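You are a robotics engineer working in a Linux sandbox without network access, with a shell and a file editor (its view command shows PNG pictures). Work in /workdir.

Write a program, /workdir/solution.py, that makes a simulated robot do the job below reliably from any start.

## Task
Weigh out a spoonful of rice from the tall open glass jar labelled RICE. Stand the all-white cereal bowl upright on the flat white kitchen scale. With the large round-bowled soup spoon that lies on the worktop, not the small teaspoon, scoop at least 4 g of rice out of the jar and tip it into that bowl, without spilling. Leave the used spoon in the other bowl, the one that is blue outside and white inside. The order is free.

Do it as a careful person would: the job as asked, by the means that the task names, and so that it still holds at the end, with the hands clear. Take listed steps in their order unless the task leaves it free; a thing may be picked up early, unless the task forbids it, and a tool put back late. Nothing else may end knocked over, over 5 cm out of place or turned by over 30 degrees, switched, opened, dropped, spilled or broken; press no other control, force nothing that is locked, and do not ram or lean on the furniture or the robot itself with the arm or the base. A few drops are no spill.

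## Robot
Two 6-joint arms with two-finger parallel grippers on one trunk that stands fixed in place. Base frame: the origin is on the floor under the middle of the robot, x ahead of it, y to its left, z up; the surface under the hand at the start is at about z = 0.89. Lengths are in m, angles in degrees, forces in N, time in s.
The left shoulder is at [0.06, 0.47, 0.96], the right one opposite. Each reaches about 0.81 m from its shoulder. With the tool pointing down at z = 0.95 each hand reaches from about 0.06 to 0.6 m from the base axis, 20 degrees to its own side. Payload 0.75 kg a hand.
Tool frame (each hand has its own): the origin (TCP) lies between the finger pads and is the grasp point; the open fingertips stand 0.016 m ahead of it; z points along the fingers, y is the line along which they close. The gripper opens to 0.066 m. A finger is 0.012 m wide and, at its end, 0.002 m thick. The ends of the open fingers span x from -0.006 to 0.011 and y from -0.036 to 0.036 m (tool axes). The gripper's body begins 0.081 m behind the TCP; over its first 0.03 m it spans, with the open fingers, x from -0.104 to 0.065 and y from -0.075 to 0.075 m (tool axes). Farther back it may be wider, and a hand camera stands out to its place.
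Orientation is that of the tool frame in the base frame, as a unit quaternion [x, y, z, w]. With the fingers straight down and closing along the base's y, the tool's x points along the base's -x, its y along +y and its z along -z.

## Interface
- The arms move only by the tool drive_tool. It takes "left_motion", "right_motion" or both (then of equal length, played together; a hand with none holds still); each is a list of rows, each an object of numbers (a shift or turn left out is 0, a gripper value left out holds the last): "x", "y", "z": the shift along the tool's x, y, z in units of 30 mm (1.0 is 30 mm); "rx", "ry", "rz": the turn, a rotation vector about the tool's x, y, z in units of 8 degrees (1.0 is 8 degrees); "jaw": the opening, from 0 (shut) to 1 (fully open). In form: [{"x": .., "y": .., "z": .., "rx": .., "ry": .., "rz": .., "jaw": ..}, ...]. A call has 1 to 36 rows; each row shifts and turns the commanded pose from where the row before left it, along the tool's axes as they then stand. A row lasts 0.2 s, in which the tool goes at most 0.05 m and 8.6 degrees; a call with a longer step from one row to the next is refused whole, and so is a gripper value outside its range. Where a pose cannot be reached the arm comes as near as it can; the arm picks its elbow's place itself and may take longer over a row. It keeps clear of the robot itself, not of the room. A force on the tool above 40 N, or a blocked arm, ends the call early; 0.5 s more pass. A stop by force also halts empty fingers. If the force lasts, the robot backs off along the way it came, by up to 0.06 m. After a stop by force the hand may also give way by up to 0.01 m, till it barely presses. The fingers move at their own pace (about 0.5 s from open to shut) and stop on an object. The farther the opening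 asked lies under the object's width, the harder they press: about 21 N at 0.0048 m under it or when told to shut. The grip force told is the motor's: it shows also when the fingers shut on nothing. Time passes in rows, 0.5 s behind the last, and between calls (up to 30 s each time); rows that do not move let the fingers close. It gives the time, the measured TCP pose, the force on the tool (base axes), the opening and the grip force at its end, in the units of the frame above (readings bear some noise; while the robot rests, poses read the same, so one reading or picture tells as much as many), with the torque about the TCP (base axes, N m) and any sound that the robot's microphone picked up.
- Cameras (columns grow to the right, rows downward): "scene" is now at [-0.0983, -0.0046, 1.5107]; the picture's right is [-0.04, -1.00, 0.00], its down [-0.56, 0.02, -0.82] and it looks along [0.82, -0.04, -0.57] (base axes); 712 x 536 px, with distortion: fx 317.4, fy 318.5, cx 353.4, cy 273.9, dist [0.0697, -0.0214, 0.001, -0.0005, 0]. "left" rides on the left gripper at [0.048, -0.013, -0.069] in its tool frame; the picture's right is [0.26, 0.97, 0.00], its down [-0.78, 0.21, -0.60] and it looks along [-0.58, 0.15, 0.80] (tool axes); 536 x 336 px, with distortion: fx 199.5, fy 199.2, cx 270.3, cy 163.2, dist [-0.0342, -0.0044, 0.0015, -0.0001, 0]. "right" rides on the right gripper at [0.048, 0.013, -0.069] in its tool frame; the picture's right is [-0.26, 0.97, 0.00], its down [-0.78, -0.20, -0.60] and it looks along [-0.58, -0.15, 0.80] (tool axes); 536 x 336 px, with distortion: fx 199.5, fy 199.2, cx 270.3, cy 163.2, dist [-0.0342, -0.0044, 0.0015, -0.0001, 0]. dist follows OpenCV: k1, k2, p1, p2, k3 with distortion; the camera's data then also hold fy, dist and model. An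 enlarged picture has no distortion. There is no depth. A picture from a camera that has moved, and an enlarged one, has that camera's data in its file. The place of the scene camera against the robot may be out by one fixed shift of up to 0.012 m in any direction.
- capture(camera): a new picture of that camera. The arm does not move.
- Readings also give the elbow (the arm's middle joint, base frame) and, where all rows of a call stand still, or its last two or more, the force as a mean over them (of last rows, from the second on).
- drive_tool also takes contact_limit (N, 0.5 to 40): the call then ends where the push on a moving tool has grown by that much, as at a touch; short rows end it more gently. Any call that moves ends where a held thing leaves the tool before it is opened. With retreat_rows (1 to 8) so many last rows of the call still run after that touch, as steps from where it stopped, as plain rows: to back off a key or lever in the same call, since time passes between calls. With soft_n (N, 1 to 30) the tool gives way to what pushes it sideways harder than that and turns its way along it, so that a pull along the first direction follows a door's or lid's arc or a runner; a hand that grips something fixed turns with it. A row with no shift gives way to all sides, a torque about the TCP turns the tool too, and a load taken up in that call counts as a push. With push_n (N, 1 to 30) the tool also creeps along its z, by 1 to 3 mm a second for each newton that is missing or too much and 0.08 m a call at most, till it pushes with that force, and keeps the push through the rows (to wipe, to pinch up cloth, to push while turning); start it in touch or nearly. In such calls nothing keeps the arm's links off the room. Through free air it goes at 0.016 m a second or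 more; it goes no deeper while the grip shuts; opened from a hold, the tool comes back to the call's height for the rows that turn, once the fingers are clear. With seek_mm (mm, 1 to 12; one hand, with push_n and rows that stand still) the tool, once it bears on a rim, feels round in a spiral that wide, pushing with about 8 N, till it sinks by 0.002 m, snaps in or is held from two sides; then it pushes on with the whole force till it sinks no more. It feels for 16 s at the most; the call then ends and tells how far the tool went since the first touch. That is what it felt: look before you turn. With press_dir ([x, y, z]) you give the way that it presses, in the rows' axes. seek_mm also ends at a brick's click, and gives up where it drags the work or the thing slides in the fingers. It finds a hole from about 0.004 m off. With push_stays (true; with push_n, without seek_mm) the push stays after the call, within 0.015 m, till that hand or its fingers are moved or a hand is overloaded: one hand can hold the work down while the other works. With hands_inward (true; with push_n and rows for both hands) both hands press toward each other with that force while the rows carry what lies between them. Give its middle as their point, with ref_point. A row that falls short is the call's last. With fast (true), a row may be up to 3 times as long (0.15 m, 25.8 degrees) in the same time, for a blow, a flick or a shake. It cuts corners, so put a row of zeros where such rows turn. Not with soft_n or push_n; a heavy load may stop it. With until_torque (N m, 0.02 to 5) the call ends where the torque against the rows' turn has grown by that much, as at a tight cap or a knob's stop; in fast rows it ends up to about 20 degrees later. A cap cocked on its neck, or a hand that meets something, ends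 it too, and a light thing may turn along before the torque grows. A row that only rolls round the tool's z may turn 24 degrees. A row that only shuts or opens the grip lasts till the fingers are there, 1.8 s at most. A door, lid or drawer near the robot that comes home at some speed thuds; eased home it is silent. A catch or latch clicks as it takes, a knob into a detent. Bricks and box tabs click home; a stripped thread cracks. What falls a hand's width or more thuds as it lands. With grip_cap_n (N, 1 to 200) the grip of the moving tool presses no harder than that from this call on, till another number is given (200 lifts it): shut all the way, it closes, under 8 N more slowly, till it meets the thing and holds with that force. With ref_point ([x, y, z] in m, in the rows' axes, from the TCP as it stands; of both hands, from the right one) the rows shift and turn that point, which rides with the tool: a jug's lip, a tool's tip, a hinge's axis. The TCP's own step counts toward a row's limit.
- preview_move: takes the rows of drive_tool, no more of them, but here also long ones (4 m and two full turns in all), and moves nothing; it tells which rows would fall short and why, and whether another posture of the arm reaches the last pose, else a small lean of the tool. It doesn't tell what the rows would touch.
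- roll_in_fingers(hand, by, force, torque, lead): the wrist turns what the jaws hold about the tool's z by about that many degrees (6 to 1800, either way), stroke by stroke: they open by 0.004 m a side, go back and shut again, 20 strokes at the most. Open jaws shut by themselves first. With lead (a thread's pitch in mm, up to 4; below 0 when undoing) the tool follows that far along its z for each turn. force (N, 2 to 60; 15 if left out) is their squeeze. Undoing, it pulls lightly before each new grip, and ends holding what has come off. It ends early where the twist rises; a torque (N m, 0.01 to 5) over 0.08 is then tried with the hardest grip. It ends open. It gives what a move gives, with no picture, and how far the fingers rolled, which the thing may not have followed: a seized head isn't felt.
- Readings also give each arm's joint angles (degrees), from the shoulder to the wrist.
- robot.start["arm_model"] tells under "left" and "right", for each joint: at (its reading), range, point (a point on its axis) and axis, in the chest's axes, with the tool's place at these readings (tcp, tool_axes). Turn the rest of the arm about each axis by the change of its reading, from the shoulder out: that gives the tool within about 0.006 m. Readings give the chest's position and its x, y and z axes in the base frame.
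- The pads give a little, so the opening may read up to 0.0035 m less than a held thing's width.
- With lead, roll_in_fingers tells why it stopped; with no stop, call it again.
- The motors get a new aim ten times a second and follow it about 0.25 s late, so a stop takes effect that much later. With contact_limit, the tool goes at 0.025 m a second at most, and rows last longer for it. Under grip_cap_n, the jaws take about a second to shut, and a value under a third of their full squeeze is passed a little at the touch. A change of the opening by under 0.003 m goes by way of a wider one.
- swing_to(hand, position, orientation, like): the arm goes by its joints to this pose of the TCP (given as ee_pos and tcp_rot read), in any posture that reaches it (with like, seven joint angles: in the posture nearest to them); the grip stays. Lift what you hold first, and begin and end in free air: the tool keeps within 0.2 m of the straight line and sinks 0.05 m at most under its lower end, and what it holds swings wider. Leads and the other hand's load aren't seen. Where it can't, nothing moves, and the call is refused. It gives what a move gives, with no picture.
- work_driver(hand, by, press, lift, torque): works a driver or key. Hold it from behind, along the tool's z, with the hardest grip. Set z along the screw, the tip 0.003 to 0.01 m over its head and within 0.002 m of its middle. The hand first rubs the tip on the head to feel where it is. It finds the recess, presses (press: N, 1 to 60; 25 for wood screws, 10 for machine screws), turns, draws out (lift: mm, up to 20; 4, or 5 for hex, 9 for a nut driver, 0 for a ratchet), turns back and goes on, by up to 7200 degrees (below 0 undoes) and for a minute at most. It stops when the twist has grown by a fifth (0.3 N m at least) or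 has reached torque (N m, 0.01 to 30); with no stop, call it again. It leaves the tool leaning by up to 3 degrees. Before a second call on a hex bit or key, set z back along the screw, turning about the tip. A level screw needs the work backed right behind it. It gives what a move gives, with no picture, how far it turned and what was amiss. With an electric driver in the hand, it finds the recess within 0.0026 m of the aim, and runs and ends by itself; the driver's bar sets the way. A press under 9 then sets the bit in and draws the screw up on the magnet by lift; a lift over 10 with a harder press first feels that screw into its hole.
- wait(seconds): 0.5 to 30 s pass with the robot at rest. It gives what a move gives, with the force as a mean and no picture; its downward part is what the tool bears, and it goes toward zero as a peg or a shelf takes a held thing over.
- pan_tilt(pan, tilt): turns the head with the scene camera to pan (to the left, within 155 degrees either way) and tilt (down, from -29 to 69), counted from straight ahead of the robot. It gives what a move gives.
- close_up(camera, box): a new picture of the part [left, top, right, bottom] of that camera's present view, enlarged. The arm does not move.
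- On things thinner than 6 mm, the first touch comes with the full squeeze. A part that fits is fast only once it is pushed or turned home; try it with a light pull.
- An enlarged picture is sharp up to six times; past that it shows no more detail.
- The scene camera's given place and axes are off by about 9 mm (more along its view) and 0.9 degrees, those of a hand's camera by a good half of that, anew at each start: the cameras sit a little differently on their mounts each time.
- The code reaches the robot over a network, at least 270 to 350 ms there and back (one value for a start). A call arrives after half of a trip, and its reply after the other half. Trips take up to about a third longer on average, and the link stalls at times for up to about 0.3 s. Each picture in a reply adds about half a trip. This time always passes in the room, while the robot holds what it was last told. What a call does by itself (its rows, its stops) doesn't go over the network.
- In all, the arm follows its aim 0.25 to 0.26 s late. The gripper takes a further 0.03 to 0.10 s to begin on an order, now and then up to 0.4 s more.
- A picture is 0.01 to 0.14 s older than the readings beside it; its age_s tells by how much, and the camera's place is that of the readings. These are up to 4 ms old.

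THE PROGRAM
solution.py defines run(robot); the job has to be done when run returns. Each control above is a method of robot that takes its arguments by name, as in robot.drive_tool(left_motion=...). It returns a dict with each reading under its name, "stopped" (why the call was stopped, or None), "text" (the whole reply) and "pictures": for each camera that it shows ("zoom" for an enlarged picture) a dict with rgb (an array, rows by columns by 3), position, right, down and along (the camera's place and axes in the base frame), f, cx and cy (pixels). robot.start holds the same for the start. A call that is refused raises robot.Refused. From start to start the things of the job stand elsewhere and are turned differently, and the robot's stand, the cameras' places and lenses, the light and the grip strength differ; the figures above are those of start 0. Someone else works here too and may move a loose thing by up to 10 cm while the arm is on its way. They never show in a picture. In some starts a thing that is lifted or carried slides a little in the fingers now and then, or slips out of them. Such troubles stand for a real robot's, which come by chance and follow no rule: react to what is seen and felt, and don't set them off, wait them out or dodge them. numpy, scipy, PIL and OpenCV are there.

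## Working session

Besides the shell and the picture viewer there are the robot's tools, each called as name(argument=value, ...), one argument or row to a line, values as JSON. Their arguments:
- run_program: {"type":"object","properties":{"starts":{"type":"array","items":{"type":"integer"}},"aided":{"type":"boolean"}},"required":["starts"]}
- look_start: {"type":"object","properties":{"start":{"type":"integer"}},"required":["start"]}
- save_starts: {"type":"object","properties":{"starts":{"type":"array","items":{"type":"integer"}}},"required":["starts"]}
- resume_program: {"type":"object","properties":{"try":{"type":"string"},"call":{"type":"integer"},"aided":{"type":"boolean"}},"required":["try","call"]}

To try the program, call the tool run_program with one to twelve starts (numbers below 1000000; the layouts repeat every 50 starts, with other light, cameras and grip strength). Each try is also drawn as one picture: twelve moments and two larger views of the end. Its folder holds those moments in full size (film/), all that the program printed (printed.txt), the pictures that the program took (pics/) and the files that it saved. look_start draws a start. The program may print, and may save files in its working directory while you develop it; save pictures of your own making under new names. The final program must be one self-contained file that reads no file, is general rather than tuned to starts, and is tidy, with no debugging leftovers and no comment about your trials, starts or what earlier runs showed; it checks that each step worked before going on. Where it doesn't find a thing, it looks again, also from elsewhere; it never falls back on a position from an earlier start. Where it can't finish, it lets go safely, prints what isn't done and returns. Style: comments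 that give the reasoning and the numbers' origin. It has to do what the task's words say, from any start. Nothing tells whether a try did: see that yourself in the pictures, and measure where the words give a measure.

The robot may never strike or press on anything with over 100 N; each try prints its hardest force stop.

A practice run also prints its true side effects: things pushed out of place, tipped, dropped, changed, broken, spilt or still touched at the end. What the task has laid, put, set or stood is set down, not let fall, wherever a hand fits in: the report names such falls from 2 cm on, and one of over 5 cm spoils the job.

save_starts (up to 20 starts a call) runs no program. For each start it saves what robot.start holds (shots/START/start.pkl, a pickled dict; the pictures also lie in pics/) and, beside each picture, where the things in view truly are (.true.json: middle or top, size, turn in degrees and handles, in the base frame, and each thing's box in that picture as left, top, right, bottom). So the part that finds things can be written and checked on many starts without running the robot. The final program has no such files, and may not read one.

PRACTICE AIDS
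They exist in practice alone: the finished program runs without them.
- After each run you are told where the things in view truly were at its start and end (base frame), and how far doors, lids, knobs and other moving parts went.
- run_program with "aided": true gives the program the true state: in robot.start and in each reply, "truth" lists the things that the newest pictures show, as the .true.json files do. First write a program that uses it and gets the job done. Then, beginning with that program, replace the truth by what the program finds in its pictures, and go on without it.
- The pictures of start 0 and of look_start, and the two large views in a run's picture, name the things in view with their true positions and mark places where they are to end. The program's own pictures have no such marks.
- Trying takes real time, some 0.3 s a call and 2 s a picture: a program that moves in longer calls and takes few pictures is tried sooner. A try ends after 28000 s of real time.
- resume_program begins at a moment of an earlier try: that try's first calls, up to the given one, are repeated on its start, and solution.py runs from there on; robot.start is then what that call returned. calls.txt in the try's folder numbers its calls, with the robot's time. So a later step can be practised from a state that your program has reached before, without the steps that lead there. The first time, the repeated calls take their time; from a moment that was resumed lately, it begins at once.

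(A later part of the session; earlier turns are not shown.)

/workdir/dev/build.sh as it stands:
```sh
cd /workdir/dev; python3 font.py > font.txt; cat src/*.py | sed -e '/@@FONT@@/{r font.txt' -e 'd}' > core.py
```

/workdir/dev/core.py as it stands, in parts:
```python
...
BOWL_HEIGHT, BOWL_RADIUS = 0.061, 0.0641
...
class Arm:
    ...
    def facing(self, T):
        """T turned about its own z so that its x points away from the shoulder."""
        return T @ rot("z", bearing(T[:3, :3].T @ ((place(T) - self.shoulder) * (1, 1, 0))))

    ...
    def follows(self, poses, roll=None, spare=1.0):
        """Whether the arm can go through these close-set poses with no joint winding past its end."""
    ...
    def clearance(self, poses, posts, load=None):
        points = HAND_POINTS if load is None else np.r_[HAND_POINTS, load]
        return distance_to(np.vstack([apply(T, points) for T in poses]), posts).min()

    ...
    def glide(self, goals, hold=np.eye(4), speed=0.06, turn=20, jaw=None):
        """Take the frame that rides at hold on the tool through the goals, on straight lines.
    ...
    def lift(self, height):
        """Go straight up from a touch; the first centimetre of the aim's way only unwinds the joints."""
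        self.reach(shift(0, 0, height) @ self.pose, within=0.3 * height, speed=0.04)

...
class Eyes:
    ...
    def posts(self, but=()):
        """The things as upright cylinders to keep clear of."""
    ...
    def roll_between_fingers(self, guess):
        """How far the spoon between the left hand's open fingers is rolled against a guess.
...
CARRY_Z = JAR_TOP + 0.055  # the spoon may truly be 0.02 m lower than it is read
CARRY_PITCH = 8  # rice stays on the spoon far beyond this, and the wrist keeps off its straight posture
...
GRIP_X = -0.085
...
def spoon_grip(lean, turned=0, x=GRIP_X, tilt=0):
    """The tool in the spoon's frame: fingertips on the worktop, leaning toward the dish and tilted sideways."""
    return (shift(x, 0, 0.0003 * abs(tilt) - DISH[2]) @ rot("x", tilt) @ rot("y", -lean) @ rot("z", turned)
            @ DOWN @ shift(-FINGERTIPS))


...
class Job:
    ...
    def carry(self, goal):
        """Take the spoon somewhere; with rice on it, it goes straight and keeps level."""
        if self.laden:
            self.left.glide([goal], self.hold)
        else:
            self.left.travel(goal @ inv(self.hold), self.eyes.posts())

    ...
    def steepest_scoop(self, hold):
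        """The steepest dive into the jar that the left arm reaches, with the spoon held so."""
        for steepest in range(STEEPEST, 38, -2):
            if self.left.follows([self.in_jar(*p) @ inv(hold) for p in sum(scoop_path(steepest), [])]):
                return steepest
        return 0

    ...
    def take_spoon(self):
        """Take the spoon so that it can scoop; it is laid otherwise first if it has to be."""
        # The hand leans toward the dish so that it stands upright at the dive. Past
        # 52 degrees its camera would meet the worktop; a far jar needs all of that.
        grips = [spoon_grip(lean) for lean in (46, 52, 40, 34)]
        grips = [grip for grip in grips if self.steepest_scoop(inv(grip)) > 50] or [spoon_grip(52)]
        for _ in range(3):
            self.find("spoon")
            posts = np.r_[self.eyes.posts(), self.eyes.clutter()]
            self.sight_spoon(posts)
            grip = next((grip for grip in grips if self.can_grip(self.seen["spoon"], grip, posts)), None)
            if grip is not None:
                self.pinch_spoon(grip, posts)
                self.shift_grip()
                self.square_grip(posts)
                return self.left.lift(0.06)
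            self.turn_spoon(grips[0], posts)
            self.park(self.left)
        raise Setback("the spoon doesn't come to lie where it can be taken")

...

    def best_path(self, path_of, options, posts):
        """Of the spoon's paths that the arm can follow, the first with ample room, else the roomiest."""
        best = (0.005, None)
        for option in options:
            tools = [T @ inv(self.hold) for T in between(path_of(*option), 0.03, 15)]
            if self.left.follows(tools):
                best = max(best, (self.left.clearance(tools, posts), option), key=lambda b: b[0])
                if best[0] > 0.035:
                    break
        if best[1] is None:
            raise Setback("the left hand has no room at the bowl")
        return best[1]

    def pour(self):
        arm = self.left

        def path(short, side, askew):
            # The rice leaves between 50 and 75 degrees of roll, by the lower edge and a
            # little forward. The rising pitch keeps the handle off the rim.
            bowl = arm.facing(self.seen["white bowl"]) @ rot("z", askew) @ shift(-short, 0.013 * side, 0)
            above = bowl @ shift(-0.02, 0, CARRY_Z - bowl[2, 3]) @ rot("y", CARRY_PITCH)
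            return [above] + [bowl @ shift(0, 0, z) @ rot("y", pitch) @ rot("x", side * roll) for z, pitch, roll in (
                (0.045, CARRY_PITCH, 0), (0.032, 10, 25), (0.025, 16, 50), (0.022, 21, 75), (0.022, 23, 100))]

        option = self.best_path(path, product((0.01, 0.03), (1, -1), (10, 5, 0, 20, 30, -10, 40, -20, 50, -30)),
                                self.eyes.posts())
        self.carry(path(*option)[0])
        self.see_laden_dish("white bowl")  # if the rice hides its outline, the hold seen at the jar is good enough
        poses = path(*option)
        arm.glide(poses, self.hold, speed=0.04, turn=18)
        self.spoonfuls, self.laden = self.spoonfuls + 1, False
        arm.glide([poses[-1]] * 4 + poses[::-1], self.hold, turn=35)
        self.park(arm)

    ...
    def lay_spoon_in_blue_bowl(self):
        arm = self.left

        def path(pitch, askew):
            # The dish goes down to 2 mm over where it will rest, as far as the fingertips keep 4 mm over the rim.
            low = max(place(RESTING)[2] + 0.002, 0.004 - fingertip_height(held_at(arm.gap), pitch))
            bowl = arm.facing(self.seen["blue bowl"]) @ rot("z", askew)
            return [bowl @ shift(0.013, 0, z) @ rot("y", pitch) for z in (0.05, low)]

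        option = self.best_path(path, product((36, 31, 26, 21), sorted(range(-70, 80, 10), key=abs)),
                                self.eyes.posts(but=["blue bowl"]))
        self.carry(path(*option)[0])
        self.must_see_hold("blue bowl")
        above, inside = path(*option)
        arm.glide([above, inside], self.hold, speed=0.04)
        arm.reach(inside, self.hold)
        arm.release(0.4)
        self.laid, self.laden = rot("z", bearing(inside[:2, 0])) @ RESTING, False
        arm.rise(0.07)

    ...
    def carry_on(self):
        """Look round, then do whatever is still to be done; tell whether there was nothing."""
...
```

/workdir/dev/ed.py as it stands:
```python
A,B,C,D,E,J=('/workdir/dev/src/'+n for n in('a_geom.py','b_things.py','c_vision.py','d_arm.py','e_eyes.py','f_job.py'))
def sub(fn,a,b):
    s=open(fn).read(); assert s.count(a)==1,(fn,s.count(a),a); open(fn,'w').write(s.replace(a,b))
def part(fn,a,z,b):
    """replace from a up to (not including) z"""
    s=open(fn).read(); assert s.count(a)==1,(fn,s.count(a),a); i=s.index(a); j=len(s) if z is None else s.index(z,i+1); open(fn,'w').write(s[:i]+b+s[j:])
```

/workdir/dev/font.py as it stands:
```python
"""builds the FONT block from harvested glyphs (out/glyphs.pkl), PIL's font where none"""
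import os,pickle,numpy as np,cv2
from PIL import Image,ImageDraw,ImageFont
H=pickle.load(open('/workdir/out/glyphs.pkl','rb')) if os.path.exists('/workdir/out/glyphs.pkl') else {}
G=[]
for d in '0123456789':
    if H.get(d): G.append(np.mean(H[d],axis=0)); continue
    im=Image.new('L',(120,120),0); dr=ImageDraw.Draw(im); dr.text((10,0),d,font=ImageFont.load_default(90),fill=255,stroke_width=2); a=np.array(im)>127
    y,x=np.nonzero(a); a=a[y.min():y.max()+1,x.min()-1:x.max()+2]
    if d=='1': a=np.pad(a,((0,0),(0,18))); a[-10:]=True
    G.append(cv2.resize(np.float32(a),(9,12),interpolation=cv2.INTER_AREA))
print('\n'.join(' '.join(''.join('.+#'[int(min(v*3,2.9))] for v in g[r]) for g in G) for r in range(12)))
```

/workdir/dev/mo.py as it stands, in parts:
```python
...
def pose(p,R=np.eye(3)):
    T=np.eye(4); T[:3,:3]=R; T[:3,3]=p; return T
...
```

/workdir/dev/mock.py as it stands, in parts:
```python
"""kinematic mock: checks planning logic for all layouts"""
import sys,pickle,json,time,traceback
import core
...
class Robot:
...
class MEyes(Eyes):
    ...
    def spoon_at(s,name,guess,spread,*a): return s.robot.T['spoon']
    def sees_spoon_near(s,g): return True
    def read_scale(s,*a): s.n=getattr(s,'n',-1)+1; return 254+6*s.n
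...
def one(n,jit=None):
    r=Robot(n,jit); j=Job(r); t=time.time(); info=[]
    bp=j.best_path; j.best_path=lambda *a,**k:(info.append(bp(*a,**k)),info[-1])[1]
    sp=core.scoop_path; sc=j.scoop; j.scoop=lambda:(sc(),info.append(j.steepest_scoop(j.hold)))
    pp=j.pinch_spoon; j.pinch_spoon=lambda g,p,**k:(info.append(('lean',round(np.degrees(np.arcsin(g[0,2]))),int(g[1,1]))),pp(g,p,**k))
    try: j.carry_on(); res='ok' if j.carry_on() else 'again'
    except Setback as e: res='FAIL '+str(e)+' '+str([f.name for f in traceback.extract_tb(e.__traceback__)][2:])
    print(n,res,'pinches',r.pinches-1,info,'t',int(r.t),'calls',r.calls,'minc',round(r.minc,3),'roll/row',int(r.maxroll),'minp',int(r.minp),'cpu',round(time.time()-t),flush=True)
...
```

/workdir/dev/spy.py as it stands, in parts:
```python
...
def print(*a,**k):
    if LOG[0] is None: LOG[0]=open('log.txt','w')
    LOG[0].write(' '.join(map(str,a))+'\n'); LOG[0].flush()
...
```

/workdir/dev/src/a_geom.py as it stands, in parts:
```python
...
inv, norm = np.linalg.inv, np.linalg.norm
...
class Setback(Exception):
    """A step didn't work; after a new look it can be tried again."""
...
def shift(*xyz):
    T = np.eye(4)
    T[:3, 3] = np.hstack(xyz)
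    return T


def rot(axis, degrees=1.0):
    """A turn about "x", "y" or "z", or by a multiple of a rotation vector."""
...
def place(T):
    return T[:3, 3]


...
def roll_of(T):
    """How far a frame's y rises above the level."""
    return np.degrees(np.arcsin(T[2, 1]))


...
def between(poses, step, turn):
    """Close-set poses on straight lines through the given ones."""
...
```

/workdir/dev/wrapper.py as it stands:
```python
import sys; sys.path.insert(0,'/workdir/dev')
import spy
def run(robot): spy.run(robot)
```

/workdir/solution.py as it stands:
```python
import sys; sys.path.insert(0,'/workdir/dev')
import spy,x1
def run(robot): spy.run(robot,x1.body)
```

```bash
cd /workdir/dev; python3 - <<'E'
s=open('mock.py').read()
s=s.replace("    def sees_spoon_near(s,g)","    def roll_between_fingers(s,g): return float(os.environ.get('ROLL',0))\n    def sees_spoon_near(s,g)").replace("import sys,","import os,sys,")
s=s.replace("    try: j.carry_on()","""    sq=j.square_grip
    def square(p):
        sq(p); info.append('tilt %.0f'%roll_of(j.left.pose)); r.T['spoon']=j.left.pose@j.hold; r.held['left']=('spoon',j.hold)
    j.square_grip=square
    try: j.carry_on()""")
open('mock.py','w').write(s)
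E
(ROLL=15 python3 mock.py > m_p.txt 2>&1 &  ROLL=-15 python3 mock.py > m_n.txt 2>&1; wait); for f in m_p.txt m_n.txt; do awk '{print $2}' $f | sort | uniq -c; grep -o "tilt -\?[0-9]*" $f | sort | uniq -c;  grep -v "tilt -\?15" $f | cut -c1-150; done
```

```text
      1 FAIL
     49 ok
      1 tilt 0
     13 tilt 15
     34 tilt 16
      1 tilt 7
      1 tilt 9
1 ok pinches 2 [('lean', 46, 1), 'tilt 16', 53, (0.01, 1, 30), (26, 0)] t 151 calls 66 minc 0.052 roll/row 3 minp 47 cpu 1
2 ok pinches 2 [('lean', 46, 1), 'tilt 16', 53, (0.01, 1, 40), (36, 0)] t 156 calls 68 minc 0.047 roll/row 4 minp 45 cpu 1
3 ok pinches 2 [('lean', 46, 1), 'tilt 16', 53, (0.01, 1, 30), (36, 0)] t 155 calls 66 minc 0.054 roll/row 3 minp 51 cpu 1
4 ok pinches 2 [('lean', 46, 1), 'tilt 16', 53, (0.01, 1, 30), (36, 0)] t 155 calls 66 minc 0.035 roll/row 3 minp 48 cpu 1
6 ok pinches 2 [('lean', 46, 1), 'tilt 16', 53, (0.01, 1, 30), (36, 0)] t 156 calls 67 minc 0.034 roll/row 3 minp 50 cpu 1
7 ok pinches 2 [('lean', 46, 1), 'tilt 16', 53, (0.01, 1, 20), (36, 0)] t 157 calls 67 minc 0.046 roll/row 4 minp 44 cpu 1
8 ok pinches 2 [('lean', 46, 1), 'tilt 16', 53, (0.03, 1, 40), (36, 0)] t 154 calls 68 minc 0.073 roll/row 5 minp 35 cpu 1
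9 ok pinches 2 [('lean', 46, 1), 'tilt 16', 53, (0.01, 1, 10), (31, -20)] t 155 calls 67 minc 0.045 roll/row 10 minp 11 cpu 1
11 ok pinches 2 [('lean', 46, 1), 'tilt 16', 53, (0.03, 1, 30), (36, -10)] t 155 calls 69 minc 0.039 roll/row 3 minp 44 cpu 1
12 ok pinches 3 [('lean', 0, -1), ('lean', 46, 1), 'tilt 16', 53, (0.01, 1, 30), (36, 0)] t 208 calls 89 minc 0.039 roll/row 3 minp 46 cpu 1
14 ok pinches 2 [('lean', 46, 1), 'tilt 0', 53, (0.01, 1, 30), (36, 0)] t 152 calls 67 minc 0.073 roll/row 10 minp 13 cpu 1
15 ok pinches 2 [('lean', 52, 1), 'tilt 16', 53, (0.01, 1, 30), (31, 0)] t 154 calls 67 minc 0.049 roll/row 4 minp 45 cpu 1
16 ok pinches 3 [('lean', 0, 1), ('lean', 46, 1), 'tilt 16', 53, (0.01, 1, 30), (36, 0)] t 200 calls 86 minc 0.041 roll/row 3 minp 46 cpu 1
18 ok pinches 2 [('lean', 46, 1), 'tilt 16', 53, (0.01, 1, 10), (31, 0)] t 156 calls 66 minc 0.034 roll/row 7 minp 38 cpu 1
19 ok pinches 2 [('lean', 46, 1), 'tilt 16', 53, (0.01, 1, 20), (36, 0)] t 156 calls 68 minc 0.059 roll/row 4 minp 34 cpu 1
22 ok pinches 2 [('lean', 46, 1), 'tilt 16', 53, (0.01, 1, 30), (36, 0)] t 154 calls 68 minc 0.038 roll/row 3 minp 44 cpu 1
23 ok pinches 2 [('lean', 46, 1), 'tilt 7', 53, (0.01, 1, 10), (21, -20)] t 157 calls 69 minc 0.029 roll/row 7 minp 17 cpu 1
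24 ok pinches 2 [('lean', 40, 1), 'tilt 16', 51, (0.03, 1, 20), (31, -30)] t 157 calls 68 minc 0.033 roll/row 4 minp 46 cpu 1
25 ok pinches 2 [('lean', 46, 1), 'tilt 16', 53, (0.01, 1, 30), (36, 0)] t 157 calls 68 minc 0.048 roll/row 3 minp 36 cpu 1
26 ok pinches 2 [('lean', 46, 1), 'tilt 16', 53, (0.01, 1, 20), (36, 0)] t 156 calls 68 minc 0.027 roll/row 4 minp 32 cpu 1
27 ok pinches 2 [('lean', 34, 1), 'tilt 16', 51, (0.01, 1, 30), (31, 0)] t 156 calls 68 minc 0.041 roll/row 6 minp 18 cpu 1
30 ok pinches 2 [('lean', 46, 1), 'tilt 16', 53, (0.01, 1, 20), (31, -20)] t 155 calls 67 minc 0.02 roll/row 4 minp 47 cpu 1
31 ok pinches 2 [('lean', 46, 1), 'tilt 16', 53, (0.01, 1, 30), (36, 0)] t 156 calls 68 minc 0.052 roll/row 11 minp 11 cpu 1
34 ok pinches 2 [('lean', 46, 1), 'tilt 16', 53, (0.01, 1, 20), (36, -10)] t 156 calls 68 minc 0.033 roll/row 4 minp 45 cpu 1
35 ok pinches 2 [('lean', 46, 1), 'tilt 16', 53, (0.01, 1, 30), (26, 0)] t 156 calls 68 minc 0.048 roll/row 3 minp 47 cpu 1
36 ok pinches 2 [('lean', 46, 1), 'tilt 16', 53, (0.01, 1, 30), (36, 0)] t 153 calls 66 minc 0.074 roll/row 4 minp 44 cpu 1
37 ok pinches 3 [('lean', 0, 1), ('lean', 46, 1), 'tilt 16', 53, (0.01, 1, 30), (36, 0)] t 203 calls 89 minc 0.043 roll/row 3 minp 45 cpu 1
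39 ok pinches 3 [('lean', 0, 0), ('lean', 46, 1), 'tilt 16', 53, (0.01, 1, 20), (36, 0)] t 198 calls 86 minc 0.025 roll/row 9 minp 14 cpu 1
40 ok pinches 2 [('lean', 46, 1), 'tilt 16', 53, (0.01, 1, 30), (31, 0)] t 155 calls 67 minc 0.045 roll/row 3 minp 45 cpu 1
41 ok pinches 3 [('lean', 0, -1), ('lean', 46, 1), 'tilt 16', 53, (0.01, 1, 20), (31, 0)] t 205 calls 88 minc 0.035 roll/row 4 minp 46 cpu 1
42 ok pinches 3 [('lean', 0, 1), ('lean', 46, 1), 'tilt 16', 53, (0.01, 1, 30), (36, 0)] t 199 calls 86 minc 0.03 roll/row 9 minp 13 cpu 2
43 ok pinches 2 [('lean', 46, 1), 'tilt 16', 53, (0.01, 1, 30), (36, 0)] t 154 calls 67 minc 0.031 roll/row 3 minp 46 cpu 1
44 ok pinches 2 [('lean', 46, 1), 'tilt 16', 53, (0.01, 1, 30), (36, 0)] t 157 calls 68 minc 0.032 roll/row 3 minp 49 cpu 1
45 FAIL the left hand has no room at the bowl ['weigh_out_rice', 'pour', '<lambda>', 'best_path'] pinches 3 [('lean', 0, 1), ('lean', 46, 1), 'tilt 16
47 ok pinches 2 [('lean', 46, 1), 'tilt 16', 53, (0.01, 1, 40), (36, 0)] t 157 calls 68 minc 0.034 roll/row 4 minp 45 cpu 1
48 ok pinches 2 [('lean', 34, 1), 'tilt 9', 53, (0.01, 1, 20), (36, -30)] t 158 calls 71 minc 0.035 roll/row 5 minp 45 cpu 1
49 ok pinches 2 [('lean', 46, 1), 'tilt 16', 53, (0.01, 1, 40), (36, 0)] t 152 calls 67 minc 0.052 roll/row 4 minp 46 cpu 1
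      3 FAIL
     47 ok
     36 tilt -15
     13 tilt -16
      1 tilt -8
0 ok pinches 3 [('lean', 0, 1), ('lean', 52, 1), 'tilt -16', 45, (0.03, 1, 20), (21, -10)] t 192 calls 85 minc 0.037 roll/row 4 minp 18 cpu 1
5 ok pinches 3 [('lean', 0, 1), ('lean', 46, 1), 'tilt -16', 53, (0.01, 1, 30), (36, -10)] t 200 calls 87 minc 0.037 roll/row 7 minp 13 cpu 1
10 ok pinches 3 [('lean', 0, -1), ('lean', 46, 1), 'tilt -16', 53, (0.01, 1, 30), (36, 0)] t 202 calls 87 minc 0.049 roll/row 6 minp 14 cpu 1
13 ok pinches 2 [('lean', 46, 1), 'tilt -16', 53, (0.01, 1, 10), (36, 0)] t 154 calls 67 minc 0.029 roll/row 18 minp 6 cpu 1
17 ok pinches 2 [('lean', 34, 1), 'tilt -16', 53, (0.01, 1, 30), (31, 0)] t 154 calls 67 minc 0.038 roll/row 7 minp 16 cpu 1
20 ok pinches 2 [('lean', 46, 1), 'tilt -16', 53, (0.01, 1, 20), (36, 0)] t 154 calls 67 minc 0.03 roll/row 5 minp 24 cpu 1
21 ok pinches 3 [('lean', 0, 1), ('lean', 46, 1), 'tilt -16', 53, (0.03, 1, 40), (36, 0)] t 196 calls 86 minc 0.05 roll/row 7 minp 14 cpu 1
23 ok pinches 2 [('lean', 46, 1), 'tilt -8', 53, (0.01, 1, 10), (21, -20)] t 157 calls 69 minc 0.029 roll/row 9 minp 9 cpu 1
28 ok pinches 3 [('lean', 0, 1), ('lean', 46, 1), 'tilt -16', 53, (0.01, 1, 30), (36, 0)] t 200 calls 87 minc 0.041 roll/row 7 minp 15 cpu 1
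29 ok pinches 2 [('lean', 46, 1), 'tilt -16', 53, (0.01, 1, 20), (36, 0)] t 148 calls 64 minc 0.025 roll/row 10 minp 11 cpu 1
32 ok pinches 2 [('lean', 46, 1), 'tilt -16', 53, (0.01, 1, 30), (36, 0)] t 153 calls 67 minc 0.034 roll/row 6 minp 20 cpu 1
33 ok pinches 2 [('lean', 46, 1), 'tilt -16', 53, (0.03, 1, 30), (36, 0)] t 151 calls 66 minc 0.053 roll/row 7 minp 16 cpu 1
38 ok pinches 2 [('lean', 46, 1), 'tilt -16', 53, (0.01, 1, 30), (26, -10)] t 152 calls 66 minc 0.036 roll/row 6 minp 18 cpu 1
46 ok pinches 2 [('lean', 46, 1), 'tilt -16', 53, (0.01, 1, 30), (36, 0)] t 151 calls 66 minc 0.05 roll/row 3 minp 41 cpu 1
```

```bash
cd /workdir/dev; grep FAIL m_p.txt m_n.txt | cut -c1-260; for n in 45; do grep "^$n " m_c.txt; done; cat m3.py | head -30
```

```text
m_p.txt:45 FAIL the left hand has no room at the bowl ['weigh_out_rice', 'pour', '<lambda>', 'best_path'] pinches 3 [('lean', 0, 1), ('lean', 46, 1), 'tilt 16', 53] t 156 calls 71 minc 0.09 roll/row 2 minp 45 cpu 1
m_n.txt:24 FAIL a move is out of the left arm's reach ['take_spoon', 'lift', 'reach', 'glide'] pinches 2 [('lean', 40, 1), 'tilt -15'] t 85 calls 42 minc 0.071 roll/row 1 minp 46 cpu 0
m_n.txt:35 FAIL a move is out of the left arm's reach ['take_spoon', 'lift', 'reach', 'glide'] pinches 2 [('lean', 46, 1), 'tilt -15'] t 85 calls 42 minc 0.048 roll/row 1 minp 47 cpu 1
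m_n.txt:45 FAIL the left hand has no room at the bowl ['weigh_out_rice', 'pour', '<lambda>', 'best_path'] pinches 3 [('lean', 0, 1), ('lean', 46, 1), 'tilt -15', 53] t 156 calls 71 minc 0.09 roll/row 1 minp 45 cpu 1
45 ok pinches 2 [('lean', 0, 1), ('lean', 46, 1), 53, (0.01, 1, 20), (36, 0)] t 207 calls 92 minc 0.063 roll/row 4 minp 45 cpu 1
"""python3 m3.py thing n0 n1: mock with one thing moved by 3..10 cm"""
import mock,sys
from mock import *
name=sys.argv[1]
R={'white bowl':.065,'blue bowl':.065,'jar':.045}
def pts(n,T):
    if n=='spoon': return [(*apply(T,(x,0,0))[:2],r) for x,r in((0,.024),(-.05,.005),(-.1,.005),(-.15,.005))]
    if n=='scale': return [(*apply(T,(x,y,0))[:2],.03) for x in(-.1,-.03,.06) for y in(-.055,.055)]
    return [(*T[:2,3],R[n])]
for k in range(int(sys.argv[2]),int(sys.argv[3])):
    rng=np.random.default_rng(k); out=[]
    def jit(T):
        front=T['scale'][0,3]-.14
        for _ in range(500):
            a=rng.uniform(0,6.283); d=rng.uniform(.03,.1); N=shift(d*np.cos(a),d*np.sin(a),0)@T[name]
            if name=='spoon': N=N@shift(-.06,0,0)@rot('z',rng.uniform(-15,15))@shift(.06,0,0)
            if all(p[0]-p[2]>front for p in pts(name,N)) and all(np.hypot(p[0]-q[0],p[1]-q[1])>p[2]+q[2]+.02 for o in T if o!=name for p in pts(name,N) for q in pts(o,T[o])):
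                T[name]=N; print(k,'move',np.round([d*np.cos(a),d*np.sin(a)],3),end=' '); return
    one(k%50,jit)
```

```bash
cd /workdir/dev; python3 - <<'E'
from ed import *
sub(J,'''                return self.left.lift(0.06)
''','''                return self.left.glide([shift(0, 0, 0.06) @ self.pinch], speed=0.04)
''')
E
sh build.sh; cat > pm.py <<'E'
"""margins of the pour and lay plans, with perturbed holds"""
import mock,sys
from mock import *
rng=np.random.default_rng(0)
def margins(n,N=12,verbose=False):
    r=Robot(n); j=Job(r); j.seen.update({k:r.T[k] for k in('jar','blue bowl','scale')}); j.seen['white bowl']=shift(0,0,BOWL_HEIGHT)@r.T['scale']
    j.left.gap=.0076
    grips=[spoon_grip(l) for l in (46,52,40,34)]; grips=[g for g in grips if j.steepest_scoop(inv(g))>50] or [spoon_grip(52)]
    class Done(Exception): pass
    out={'pour':[],'lay':[]}
    for k in range(N):
        g=grips[0] if k%3 else grips[-1]
        j.hold=inv(g)@shift(GRIP_X,0,0)@shift(rng.normal(0,.008,3))@rot(rng.normal(0,(4,5,3)))@shift(-GRIP_X,0,0)
        j.seen['white bowl']=shift(*rng.normal(0,.006,2),BOWL_HEIGHT)@r.T['scale']
        for name,f in(('pour',j.pour),('lay',j.lay_spoon_in_blue_bowl)):
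            def bp(path_of,options,posts):
                try: o=Job.best_path(j,path_of,options,posts); out[name].append(j.left.clearance([T@inv(j.hold) for T in between(path_of(*o),.03,15)],posts))
                except Setback: out[name].append(-1)
                raise Done
            j.best_path=bp
            try: f()
            except Done: pass
    print(n,*(f"{k} fail {sum(np.array(v)<0)} min {1e3*min([x for x in v if x>0],default=0):.0f} med {1e3*np.median(v):.0f} |" for k,v in out.items()),flush=True)
if __name__=='__main__':
    for n in eval(sys.argv[1]): margins(n)
E
(python3 pm.py 'range(0,25)' > pm_a.txt & python3 pm.py 'range(25,50)' > pm_b.txt; wait); cat pm_a.txt pm_b.txt | awk '$4>0||$6<15||$12>0||$14<15'
```

```text
0 pour fail 4 min 11 med 15 | lay fail 2 min 37 med 41 |
8 pour fail 0 min 8 med 19 | lay fail 0 min 65 med 77 |
11 pour fail 0 min 14 med 23 | lay fail 0 min 35 med 45 |
15 pour fail 0 min 11 med 42 | lay fail 0 min 35 med 48 |
23 pour fail 0 min 35 med 45 | lay fail 2 min 36 med 46 |
33 pour fail 0 min 11 med 30 | lay fail 0 min 53 med 62 |
35 pour fail 0 min 30 med 39 | lay fail 2 min 53 med 60 |
43 pour fail 0 min 7 med 35 | lay fail 0 min 43 med 61 |
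45 pour fail 1 min 7 med 14 | lay fail 0 min 60 med 68 |
```

```bash
cd /workdir/dev; cat > pm2.py <<'E'
from pm import *
for n in (45,0,8):
    r=Robot(n); j=Job(r); j.seen.update({k:r.T[k] for k in('jar','blue bowl','scale')}); j.seen['white bowl']=shift(0,0,BOWL_HEIGHT)@r.T['scale']
    j.hold=inv(spoon_grip(52 if n==0 else 46)); print(n,place(r.T['jar']),place(r.T['scale']),place(r.T['blue bowl']))
    def bp(path_of,options,posts):
        for short in (0.01,0.03):
          for side in (1,-1):
            row=[]
            for a in range(-40,81,10):
                tools=[T@inv(j.hold) for T in between(path_of(short,side,a),.03,15)]
                f=[j.left.follows(tools,spare=s) for s in (1,.4,0)]
                row.append('%4.0f%s'%(1e3*j.left.clearance(tools,posts),'*' if f[0] else '+' if f[1] else '.' if f[2] else ' '))
            print(short,'%2d'%side,''.join(row))
        raise Setback
    j.best_path=bp
    try: j.pour()
    except Setback: pass
E
python3 pm2.py
```

```text
45 [0.284  0.084  1.0325] [ 0.378 -0.07   0.908] [0.494 0.161 0.951]
0.01  1  -34. -34* -34* -27* -29*  -9*   4*   4*  16   37   37   37   37 
0.01 -1   14    4*   4*  -8* -27* -29* -34* -32* -37. -34  -27   -3   18 
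0.03  1  -24. -40* -42* -27* -31* -14*   4*   4*  18+  46   54   54   54 
0.03 -1    9+   4*   4*  -9* -31* -28* -38* -38* -25. -26  -16    5   29 
0 [0.408  0.014  1.0325] [ 0.428 -0.17   0.908] [0.593 0.035 0.951]
0.01  1  -36  -26  -25*  -6*  -0*   7*  24   38   38   38   38   38   38 
0.01 -1   -4  -19  -27  -31* -36* -33* -28* -27   -5   16   38   38   38 
0.03  1  -37  -27  -28*  -5*  -0*   5*  34*  55   55   55   55   55   55 
0.03 -1   -2  -24  -27* -32* -38* -29* -34* -22    2   27   55   55   55 
8 [0.341  0.123  1.0325] [ 0.428 -0.02   0.908] [0.56  0.22  0.951]
0.01  1  -42. -39* -29* -25* -19*   2*   4*   4*  25+  37   37   37   37 
0.01 -1    4+   4*  -0* -21* -25* -32* -42* -42* -25. -27  -18    1   23 
0.03  1  -39. -38* -31* -41* -29*   0*   4*   6*  32*  53   54   54   54 
0.03 -1    4*   4*  -3* -32* -42* -29* -37* -38* -41. -29  -10   13   39 
```

```bash
cd /workdir/dev; cat > pm2.py <<'E'
from pm import *
def path(j,short,side,askew,mode):
    bowl=j.left.facing(j.seen["white bowl"])@rot("z",askew)@shift(-short,0.013*side,0)
    above=bowl@shift(-0.02,0,CARRY_Z-bowl[2,3])@rot("y",CARRY_PITCH)
    P={0:((0.045,8,0),(0.032,10,25),(0.025,16,50),(0.022,21,75),(0.022,23,100)),
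       1:((0.050,16,0),(0.038,18,25),(0.028,22,50),(0.024,26,75),(0.024,28,100)),
       2:((0.055,22,0),(0.040,26,25),(0.030,30,50),(0.026,33,75),(0.026,35,100)),
       3:((0.070,8,0),(0.055,10,25),(0.040,16,50),(0.035,21,75),(0.035,23,100))}[mode]
    return [above]+[bowl@shift(0,0,z)@rot("y",p)@rot("x",side*r) for z,p,r in P]
for n in (45,0,8):
    r=Robot(n); j=Job(r); j.seen.update({k:r.T[k] for k in('jar','blue bowl','scale')}); j.seen['white bowl']=shift(0,0,BOWL_HEIGHT)@r.T['scale']
    j.hold=inv(spoon_grip(52 if n==0 else 46)); print(n); posts=j.eyes.posts()
    for mode in (1,2,3):
        for short in (0.01,0.03):
          for side in (1,-1):
            row=[]
            for a in range(-40,61,10):
                tools=[T@inv(j.hold) for T in between(path(j,short,side,a,mode),.03,15)]
                f=[j.left.follows(tools,spare=s) for s in (1,.4,0)]
                row.append('%4.0f%s'%(1e3*j.left.clearance(tools,posts),'*' if f[0] else '+' if f[1] else '.' if f[2] else ' '))
            print(mode,short,'%2d'%side,''.join(row))
E
python3 pm2.py
```

```text
45
1 0.01  1  -35+ -34* -35* -27* -24*  -2*  17*  26*  31   46   46 
1 0.01 -1   31   27*  22*   2* -22* -26* -36* -32* -37+ -34  -25 
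1 0.03  1  -24+ -34* -41* -24* -29* -14*  14*  22*  31   51   60 
1 0.03 -1   23   24*  17*  -9* -29* -25* -37* -38* -23+ -26  -16 
2 0.01  1  -19+ -27* -36* -18* -19*  -4*  21*  40.  47   55   55 
2 0.01 -1   48   41.  25*   2* -19* -17* -37* -31* -19+ -34  -13 
2 0.03  1  -24. -27* -33* -21* -14* -12*  15*  26*  38   53   67 
2 0.03 -1   40   28*  20*  -7* -14* -16* -32* -27* -20. -26  -14 
3 0.01  1  -34. -34* -34* -27* -24*  -2*  16*  29*  33   48   48 
3 0.01 -1   27   27*  22*   1* -22* -25* -34* -32* -37. -34  -23 
3 0.03  1  -23  -34* -42* -25* -31* -14*  14*  24*  34.  53   62 
3 0.03 -1   21.  25*  19*  -9* -31* -26* -38* -38* -24  -26  -16 
0
1 0.01  1  -38  -27  -23.   4*  23*  24*  37   46   46   46   46 
1 0.01 -1   10  -18  -27  -32* -37* -29* -28. -17   -5   15   38 
1 0.03  1  -36  -25  -26*  -4*  22*  23*  40   61   61   61   61 
1 0.03 -1    3  -22  -25  -31* -35* -28* -34* -20   -0   26   51 
2 0.01  1  -38  -15  -15    2   29   42   50   56   56   56   56 
2 0.01 -1   11  -15  -15  -32  -36  -23  -28  -16   -3   12   36 
2 0.03  1  -32  -12  -11   -3+  25+  35   49   65   68   68   68 
2 0.03 -1    4  -11  -11  -31  -32+ -25+ -34  -20   -2   23   48 
3 0.01  1  -36  -26  -23*   3*  21*  26*  39   49   49   49   49 
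3 0.01 -1    5  -17  -27  -31* -36* -31* -28* -18   -5   17   43 
3 0.03  1  -37  -26  -28*  -5*  24*  25*  42*  63   63   63   63 
3 0.03 -1    3  -24  -27* -32* -34* -28* -34* -20    2   30   57 
8
1 0.01  1  -36+ -39* -29* -21* -18*   3*  22*  26*  35   46   46 
1 0.01 -1   26   22*   0* -20* -21* -32* -41* -33* -23+ -26  -18 
1 0.03  1  -39. -32* -24* -32* -29*   0*  10*  20*  36+  55   60 
1 0.03 -1   19+   9*  -3* -32* -31* -26* -29* -36* -42. -30  -12 
2 0.01  1  -27+ -39* -29* -15* -14*   4*  28*  32*  42   54   55 
2 0.01 -1   32   25*   2* -14* -15* -32* -41* -27* -23+ -25  -15 
2 0.03  1  -32. -24* -23* -23* -14*   0*  11*  21*  36   54   67 
2 0.03 -1   20   10*  -3* -14* -24* -24* -25* -32* -42. -29  -12 
3 0.01  1  -36. -39* -29* -23* -19*   2*  25*  29*  38+  48   48 
3 0.01 -1   27+  25*  -0* -21* -22* -32* -42* -32* -22. -27  -16 
3 0.03  1  -39. -31* -25* -32* -29*   0*   9*  19*  36*  55   62 
3 0.03 -1   18*   8*  -3* -32* -31* -26* -29* -36* -41. -29   -8 
```

```bash
cd /workdir/dev; python3 - <<'E'
from ed import *
part(J,'''    def best_path(''','''        self.carry(path(*option)[0])
        self.see_laden_dish''','''    def best_path(self, path_of, options, posts):
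        """Of the spoon's paths that the arm can follow, the first with ample room, else the roomiest.

        Only for want of room does the arm go near its limits.
        """
        best = (0.003, None)
        for (spare, ample), option in product(((1, 0.035), (0.4, 0.015)), options):
            if best[0] < ample:
                tools = [T @ inv(self.hold) for T in between(path_of(*option), 0.03, 15)]
                if self.left.follows(tools, spare=spare):
                    best = max(best, (self.left.clearance(tools, posts), option), key=lambda b: b[0])
        if best[1] is None:
            raise Setback("the left hand has no room at the bowl")
        return best[1]

    def pour(self):
        arm = self.left

        def path(steeper, short, side, askew):
            # The rice leaves between 50 and 75 degrees of roll, by the lower edge and a little
            # forward. The rising pitch keeps the handle off the rim; more lifts the hand over the jar.
            bowl = arm.facing(self.seen["white bowl"]) @ rot("z", askew) @ shift(-short, 0.013 * side, 0)
            above = bowl @ shift(-0.02, 0, CARRY_Z - bowl[2, 3]) @ rot("y", CARRY_PITCH)
            tipping = (0.048, CARRY_PITCH, 0), (0.034, 10, 25), (0.025, 16, 50), (0.022, 21, 75), (0.022, 23, 100)
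            return [above] + [bowl @ shift(0, 0, z) @ rot("y", pitch + steeper) @ rot("x", side * roll)
                              for z, pitch, roll in tipping]

        options = product((0, 5, 10), (0.01, 0.03), (1, -1), (10, 5, 0, 20, 30, -10, 40, -20, 50, -30))
        option = self.best_path(path, options, self.eyes.posts())
''')
sub(J,'(36, 31, 26, 21)','(36, 31, 26, 21, 16)')
E
sh build.sh; time (python3 pm.py 'range(0,25)' > pm_a.txt & python3 pm.py 'range(25,50)' > pm_b.txt; wait); cat pm_a.txt pm_b.txt | awk '$4>0||$6<25||$12>0||$14<25'
```

```text
0 pour fail 0 min 17 med 25 | lay fail 0 min 23 med 41 |
8 pour fail 0 min 20 med 27 | lay fail 0 min 65 med 77 |
11 pour fail 0 min 18 med 30 | lay fail 0 min 35 med 45 |
15 pour fail 0 min 11 med 42 | lay fail 0 min 35 med 48 |
45 pour fail 0 min 15 med 31 | lay fail 0 min 60 med 68 |
real	0m50.905s
user	1m39.111s
sys	0m0.271s
```

```bash
cd /workdir/dev; (ROLL=15 python3 mock.py > m_p.txt 2>&1 &  ROLL=-15 python3 mock.py > m_n.txt 2>&1; wait); cat m_p.txt m_n.txt | awk '{print $2}' | sort | uniq -c; grep -h FAIL m_p.txt m_n.txt; grep -E "^(0|8|45|11|15) " m_p.txt | cut -c1-150; cp wrapper.py ../solution.py
```

```text
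    100 ok
0 ok pinches 3 [('lean', 0, 1), ('lean', 52, 1), 'tilt 15', 45, (0, 0.03, 1, 20), (21, -10)] t 191 calls 85 minc 0.037 roll/row 3 minp 30 cpu 1
8 ok pinches 2 [('lean', 46, 1), 'tilt 16', 53, (0, 0.03, 1, 40), (36, 0)] t 154 calls 68 minc 0.073 roll/row 6 minp 35 cpu 2
11 ok pinches 2 [('lean', 46, 1), 'tilt 16', 53, (10, 0.01, 1, 30), (36, -10)] t 157 calls 70 minc 0.039 roll/row 3 minp 44 cpu 1
15 ok pinches 2 [('lean', 52, 1), 'tilt 16', 53, (0, 0.01, 1, 30), (31, 0)] t 152 calls 66 minc 0.049 roll/row 4 minp 45 cpu 1
45 ok pinches 3 [('lean', 0, 1), ('lean', 46, 1), 'tilt 16', 53, (10, 0.01, -1, -30), (36, 0)] t 201 calls 87 minc 0.066 roll/row 4 minp 45 cpu 2
```

run_program(
  starts=[245,211,221,216,203,235,224,250],
  aided=true,
)

```text
start 245: the program ran to its end; ended at 269 s after 137 calls; force stops 0; side effects: none; picture: runs/041_start245/film.png
truly, at the start (base frame, m): cereal bowl middle [0.475, -0.39, 0.921], turned -149.0 degrees; kitchen scale pan top [0.378, -0.07, 0.908], turned -90.0 degrees; soup spoon middle [0.401, 0.294, 0.899], turned -179.0 degrees; rice jar middle [0.284, 0.084, 0.969], turned -93.0 degrees; cereal bowl middle [0.494, 0.161, 0.921], turned 117.0 degrees; kitchen scale tare button middle [0.274, -0.125, 0.909], slid to -0.0 (shut 0.0, open 0.002); kitchen scale middle [0.36, -0.07, 0.899], turned -90.0 degrees
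truly, at the end (base frame, m): cereal bowl middle [0.374, -0.071, 0.939], turned -110.0 degrees; kitchen scale pan top [0.378, -0.07, 0.908], turned -90.0 degrees; soup spoon middle [0.453, 0.187, 0.944], turned -35.0 degrees; rice jar middle [0.284, 0.084, 0.969], turned -93.0 degrees; cereal bowl middle [0.494, 0.161, 0.921], turned 117.0 degrees; teaspoon middle [0.52, 0.8, 0.897], turned -90.0 degrees; over-door hook middle [0.277, -0.828, 0.826], turned -90.0 degrees; mug middle [0.61, 0.552, 0.937], turned -90.0 degrees
truly, parts that move: kitchen scale tare button slides from 0 (shut) to 2 (open) mm: -0 at the start, -0 to -0 on the way, -0 at the end; cutlery drawer slides from 0 (shut) to 420 (open) mm: 0 at the start, 0 to 0 on the way, 0 at the end; cloth drawer slides from 0 (shut) to 420 (open) mm: 0 at the start, 0 to 0 on the way, 0 at the end
grams 254
grams 263

start 211: the program ran to its end; ended at 225 s after 117 calls; force stops 0; side effects: none; picture: runs/041_start211/film.png
truly, at the start (base frame, m): cereal bowl middle [0.407, -0.348, 0.921], turned -169.0 degrees; kitchen scale pan top [0.378, -0.07, 0.908], turned -90.0 degrees; soup spoon middle [0.43, 0.3, 0.899], turned -90.0 degrees; rice jar middle [0.324, 0.088, 0.969], turned 161.0 degrees; cereal bowl middle [0.505, 0.125, 0.921], turned -174.0 degrees; kitchen scale tare button middle [0.274, -0.125, 0.909], slid to -0.0 (shut 0.0, open 0.002); kitchen scale middle [0.36, -0.07, 0.899], turned -90.0 degrees; mug middle [0.61, 0.552, 0.937], turned -90.0 degrees
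truly, at the end (base frame, m): cereal bowl middle [0.383, -0.075, 0.939], turned -136.0 degrees; kitchen scale pan top [0.378, -0.07, 0.908], turned -90.0 degrees; soup spoon middle [0.478, 0.164, 0.944], turned -56.0 degrees; rice jar middle [0.324, 0.088, 0.969], turned 161.0 degrees; cereal bowl middle [0.505, 0.124, 0.921], turned -174.0 degrees; teaspoon middle [0.52, 0.8, 0.897], turned -90.0 degrees; mug middle [0.61, 0.552, 0.937], turned -90.0 degrees; over-door hook middle [0.277, -0.828, 0.826], turned -90.0 degrees
truly, parts that move: kitchen scale tare button slides from 0 (shut) to 2 (open) mm: -0 at the start, -0 to -0 on the way, -0 at the end; cutlery drawer slides from 0 (shut) to 420 (open) mm: 0 at the start, 0 to 0 on the way, 0 at the end; cloth drawer slides from 0 (shut) to 420 (open) mm: 0 at the start, 0 to 0 on the way, 0 at the end
grams 254
grams 262

start 221: the program ran to its end; ended at 352 s after 187 calls; force stops 0; side effects: none; picture: runs/041_start221/film.png
truly, at the start (base frame, m): cereal bowl middle [0.452, -0.325, 0.921], turned 141.0 degrees; kitchen scale pan top [0.428, -0.02, 0.908], turned -90.0 degrees; soup spoon middle [0.432, 0.321, 0.899], turned 75.0 degrees; rice jar middle [0.348, 0.153, 0.969], turned -48.0 degrees; cereal bowl middle [0.56, 0.22, 0.921], turned -90.0 degrees; kitchen scale tare button middle [0.324, -0.075, 0.909], slid to -0.0 (shut 0.0, open 0.002); kitchen scale middle [0.41, -0.02, 0.899], turned -90.0 degrees
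truly, at the end (base frame, m): cereal bowl middle [0.424, -0.018, 0.939], turned 163.0 degrees; kitchen scale pan top [0.428, -0.02, 0.908], turned -90.0 degrees; soup spoon middle [0.521, 0.248, 0.944], turned -43.0 degrees; rice jar middle [0.348, 0.153, 0.969], turned -48.0 degrees; cereal bowl middle [0.56, 0.219, 0.921], turned -91.0 degrees; over-door hook middle [0.327, -0.778, 0.826], turned -90.0 degrees; tea towel loop middle [0.322, -0.778, 0.797], turned -90.0 degrees
truly, parts that move: kitchen scale tare button slides from 0 (shut) to 2 (open) mm: -0 at the start, -0 to -0 on the way, -0 at the end; cutlery drawer slides from 0 (shut) to 420 (open) mm: 0 at the start, 0 to 0 on the way, 0 at the end; cloth drawer slides from 0 (shut) to 420 (open) mm: 0 at the start, 0 to 0 on the way, 0 at the end
Setback: the white bowl isn't where it was seen
grams 254
Setback: the spoon is no longer where it was
grams 254
grams 262

start 216: the program ran to its end; ended at 336 s after 176 calls; force stops 0; side effects: none; picture: runs/041_start216/film.png
truly, at the start (base frame, m): cereal bowl middle [0.463, -0.241, 0.921], turned -68.0 degrees; kitchen scale pan top [0.378, -0.02, 0.908], turned -90.0 degrees; soup spoon middle [0.445, 0.351, 0.899], turned -174.0 degrees; rice jar middle [0.347, 0.174, 0.969], turned 86.0 degrees; cereal bowl middle [0.574, 0.212, 0.921], turned -115.0 degrees; kitchen scale tare button middle [0.274, -0.075, 0.909], slid to -0.0 (shut 0.0, open 0.002); kitchen scale middle [0.36, -0.02, 0.899], turned -90.0 degrees
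truly, at the end (base frame, m): cereal bowl middle [0.382, -0.024, 0.939], turned -48.0 degrees; kitchen scale pan top [0.378, -0.02, 0.908], turned -90.0 degrees; soup spoon middle [0.533, 0.227, 0.944], turned -23.0 degrees; rice jar middle [0.347, 0.174, 0.969], turned 86.0 degrees; cereal bowl middle [0.58, 0.211, 0.921], turned -117.0 degrees; over-door hook middle [0.277, -0.778, 0.826], turned -90.0 degrees; mug middle [0.61, 0.602, 0.937], turned -90.0 degrees; teaspoon middle [0.52, 0.85, 0.897], turned -90.0 degrees
truly, parts that move: kitchen scale tare button slides from 0 (shut) to 2 (open) mm: -0 at the start, -0 to -0 on the way, -0 at the end; cutlery drawer slides from 0 (shut) to 420 (open) mm: 0 at the start, 0 to 0 on the way, 0 at the end; cloth drawer slides from 0 (shut) to 420 (open) mm: 0 at the start, 0 to 0 on the way, 0 at the end
Setback: the white bowl isn't where it was seen
Setback: the white bowl is no longer where it was
grams 254
grams 264

start 203: the program ran to its end; ended at 243 s after 128 calls; force stops 0; side effects: none; picture: runs/041_start203/film.png
truly, at the start (base frame, m): cereal bowl middle [0.562, -0.28, 0.921], turned -65.0 degrees; kitchen scale pan top [0.428, -0.02, 0.908], turned -90.0 degrees; soup spoon middle [0.48, 0.35, 0.899], turned -90.0 degrees; rice jar middle [0.369, 0.2, 0.969], turned -160.0 degrees; cereal bowl middle [0.611, 0.247, 0.921], turned -156.0 degrees; kitchen scale tare button middle [0.324, -0.075, 0.909], slid to -0.0 (shut 0.0, open 0.002); kitchen scale middle [0.41, -0.02, 0.899], turned -90.0 degrees; over-door hook middle [0.327, -0.778, 0.826], turned -90.0 degrees; tea towel loop middle [0.322, -0.778, 0.797], turned -90.0 degrees
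truly, at the end (base frame, m): cereal bowl middle [0.432, -0.016, 0.939], turned -35.0 degrees; kitchen scale pan top [0.428, -0.02, 0.908], turned -90.0 degrees; soup spoon middle [0.571, 0.267, 0.944], turned -26.0 degrees; rice jar middle [0.369, 0.2, 0.969], turned -160.0 degrees; cereal bowl middle [0.613, 0.246, 0.921], turned -156.0 degrees; over-door hook middle [0.327, -0.778, 0.826], turned -90.0 degrees; tea towel loop middle [0.322, -0.778, 0.797], turned -90.0 degrees
truly, parts that move: kitchen scale tare button slides from 0 (shut) to 2 (open) mm: -0 at the start, -0 to -0 on the way, -0 at the end; cutlery drawer slides from 0 (shut) to 420 (open) mm: 0 at the start, 0 to 0 on the way, 0 at the end; cloth drawer slides from 0 (shut) to 420 (open) mm: 0 at the start, 0 to 0 on the way, 0 at the end
grams 254
grams 263

start 235: the program ran to its end; ended at 214 s after 115 calls; force stops 0; side effects: none; picture: runs/041_start235/film.png
truly, at the start (base frame, m): cereal bowl middle [0.519, -0.312, 0.921], turned -108.0 degrees; kitchen scale pan top [0.428, -0.07, 0.908], turned -90.0 degrees; soup spoon middle [0.455, 0.295, 0.899], turned -143.0 degrees; rice jar middle [0.392, 0.124, 0.969], turned 112.0 degrees; cereal bowl middle [0.643, 0.171, 0.921], turned -100.0 degrees; kitchen scale middle [0.41, -0.07, 0.899], turned -90.0 degrees; kitchen scale tare button middle [0.324, -0.125, 0.909], slid to -0.0 (shut 0.0, open 0.002); over-door hook middle [0.327, -0.828, 0.826], turned -90.0 degrees; tea towel loop middle [0.322, -0.828, 0.797], turned -90.0 degrees
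truly, at the end (base frame, m): cereal bowl middle [0.441, -0.067, 0.939], turned -72.0 degrees; kitchen scale pan top [0.428, -0.07, 0.908], turned -90.0 degrees; soup spoon middle [0.594, 0.195, 0.946], turned -28.0 degrees; rice jar middle [0.392, 0.124, 0.969], turned 112.0 degrees; cereal bowl middle [0.643, 0.171, 0.921], turned -101.0 degrees; over-door hook middle [0.327, -0.828, 0.826], turned -90.0 degrees
truly, parts that move: kitchen scale tare button slides from 0 (shut) to 2 (open) mm: -0 at the start, -0 to -0 on the way, -0 at the end; cutlery drawer slides from 0 (shut) to 420 (open) mm: 0 at the start, 0 to 0 on the way, 0 at the end; cloth drawer slides from 0 (shut) to 420 (open) mm: 0 at the start, 0 to 0 on the way, 0 at the end
grams 254
grams 260

start 224: the program ran to its end; ended at 219 s after 114 calls; force stops 0; side effects: none; picture: runs/041_start224/film.png
truly, at the start (base frame, m): cereal bowl middle [0.526, -0.425, 0.921], turned 145.0 degrees; kitchen scale pan top [0.428, -0.07, 0.908], turned -90.0 degrees; soup spoon middle [0.467, 0.317, 0.899], turned -150.0 degrees; rice jar middle [0.38, 0.132, 0.969], turned 132.0 degrees; cereal bowl middle [0.556, 0.147, 0.921], turned -62.0 degrees; kitchen scale tare button middle [0.324, -0.125, 0.909], slid to -0.0 (shut 0.0, open 0.002); kitchen scale middle [0.41, -0.07, 0.899], turned -90.0 degrees
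truly, at the end (base frame, m): cereal bowl middle [0.426, -0.065, 0.939], turned -167.0 degrees; kitchen scale pan top [0.428, -0.07, 0.908], turned -90.0 degrees; soup spoon middle [0.543, 0.194, 0.944], turned -72.0 degrees; rice jar middle [0.38, 0.132, 0.969], turned 132.0 degrees; cereal bowl middle [0.556, 0.147, 0.921], turned -62.0 degrees; over-door hook middle [0.327, -0.828, 0.826], turned -90.0 degrees
truly, parts that move: kitchen scale tare button slides from 0 (shut) to 2 (open) mm: -0 at the start, -0 to -0 on the way, -0 at the end; cutlery drawer slides from 0 (shut) to 420 (open) mm: 0 at the start, 0 to 0 on the way, 0 at the end; cloth drawer slides from 0 (shut) to 420 (open) mm: 0 at the start, 0 to 0 on the way, 0 at the end
grams 254
grams 259

start 250: the program ran to its end; ended at 1192 s after 629 calls; force stops 0; side effects: none; picture: runs/041_start250/film.png
truly, at the start (base frame, m): cereal bowl middle [0.524, -0.337, 0.921], turned 4.0 degrees; kitchen scale pan top [0.428, -0.17, 0.908], turned -90.0 degrees; soup spoon middle [0.484, 0.216, 0.899], turned -29.0 degrees; rice jar middle [0.408, 0.014, 0.969], turned 141.0 degrees; cereal bowl middle [0.593, 0.035, 0.921], turned 71.0 degrees; over-door hook middle [0.327, -0.928, 0.826], turned -90.0 degrees; mug middle [0.66, 0.452, 0.937], turned -90.0 degrees; teaspoon middle [0.57, 0.7, 0.897], turned -90.0 degrees; tea towel loop middle [0.322, -0.928, 0.797], turned -90.0 degrees
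truly, at the end (base frame, m): cereal bowl middle [0.43, -0.162, 0.939], turned -72.0 degrees; kitchen scale pan top [0.428, -0.17, 0.908], turned -90.0 degrees; soup spoon middle [0.567, 0.077, 0.945], turned -59.0 degrees; rice jar middle [0.408, 0.014, 0.969], turned 141.0 degrees; cereal bowl middle [0.593, 0.035, 0.921], turned 71.0 degrees; teaspoon middle [0.57, 0.7, 0.897], turned -90.0 degrees
truly, parts that move: kitchen scale tare button slides from 0 (shut) to 2 (open) mm: -0 at the start, -0 to -0 on the way, -0 at the end; cutlery drawer slides from 0 (shut) to 420 (open) mm: 0 at the start, 0 to 0 on the way, 0 at the end; cloth drawer slides from 0 (shut) to 420 (open) mm: 0 at the start, 0 to 0 on the way, 0 at the end; kettle switch turns from 0 (shut) to 14 (open) degrees: 0 at the start, 0 to 0 on the way, 0 at the end
grams 254
grams 255
grams 255
grams 255
Setback: a move is out of the left arm's reach
grams 255
Setback: a move is out of the left arm's reach
Setback: a move is out of the left arm's reach
grams 255
Setback: a move is out of the left arm's reach
Setback: a move is out of the left arm's reach
Setback: the jar is too far off to scoop
grams 255
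grams 255
Setback: a move is out of the left arm's reach
Setback: a move is out of the left arm's reach
Setback: a move is out of the left arm's reach
Setback: the jar is too far off to scoop
grams 255
Not done: only 1 g of rice are in the white bowl.
```

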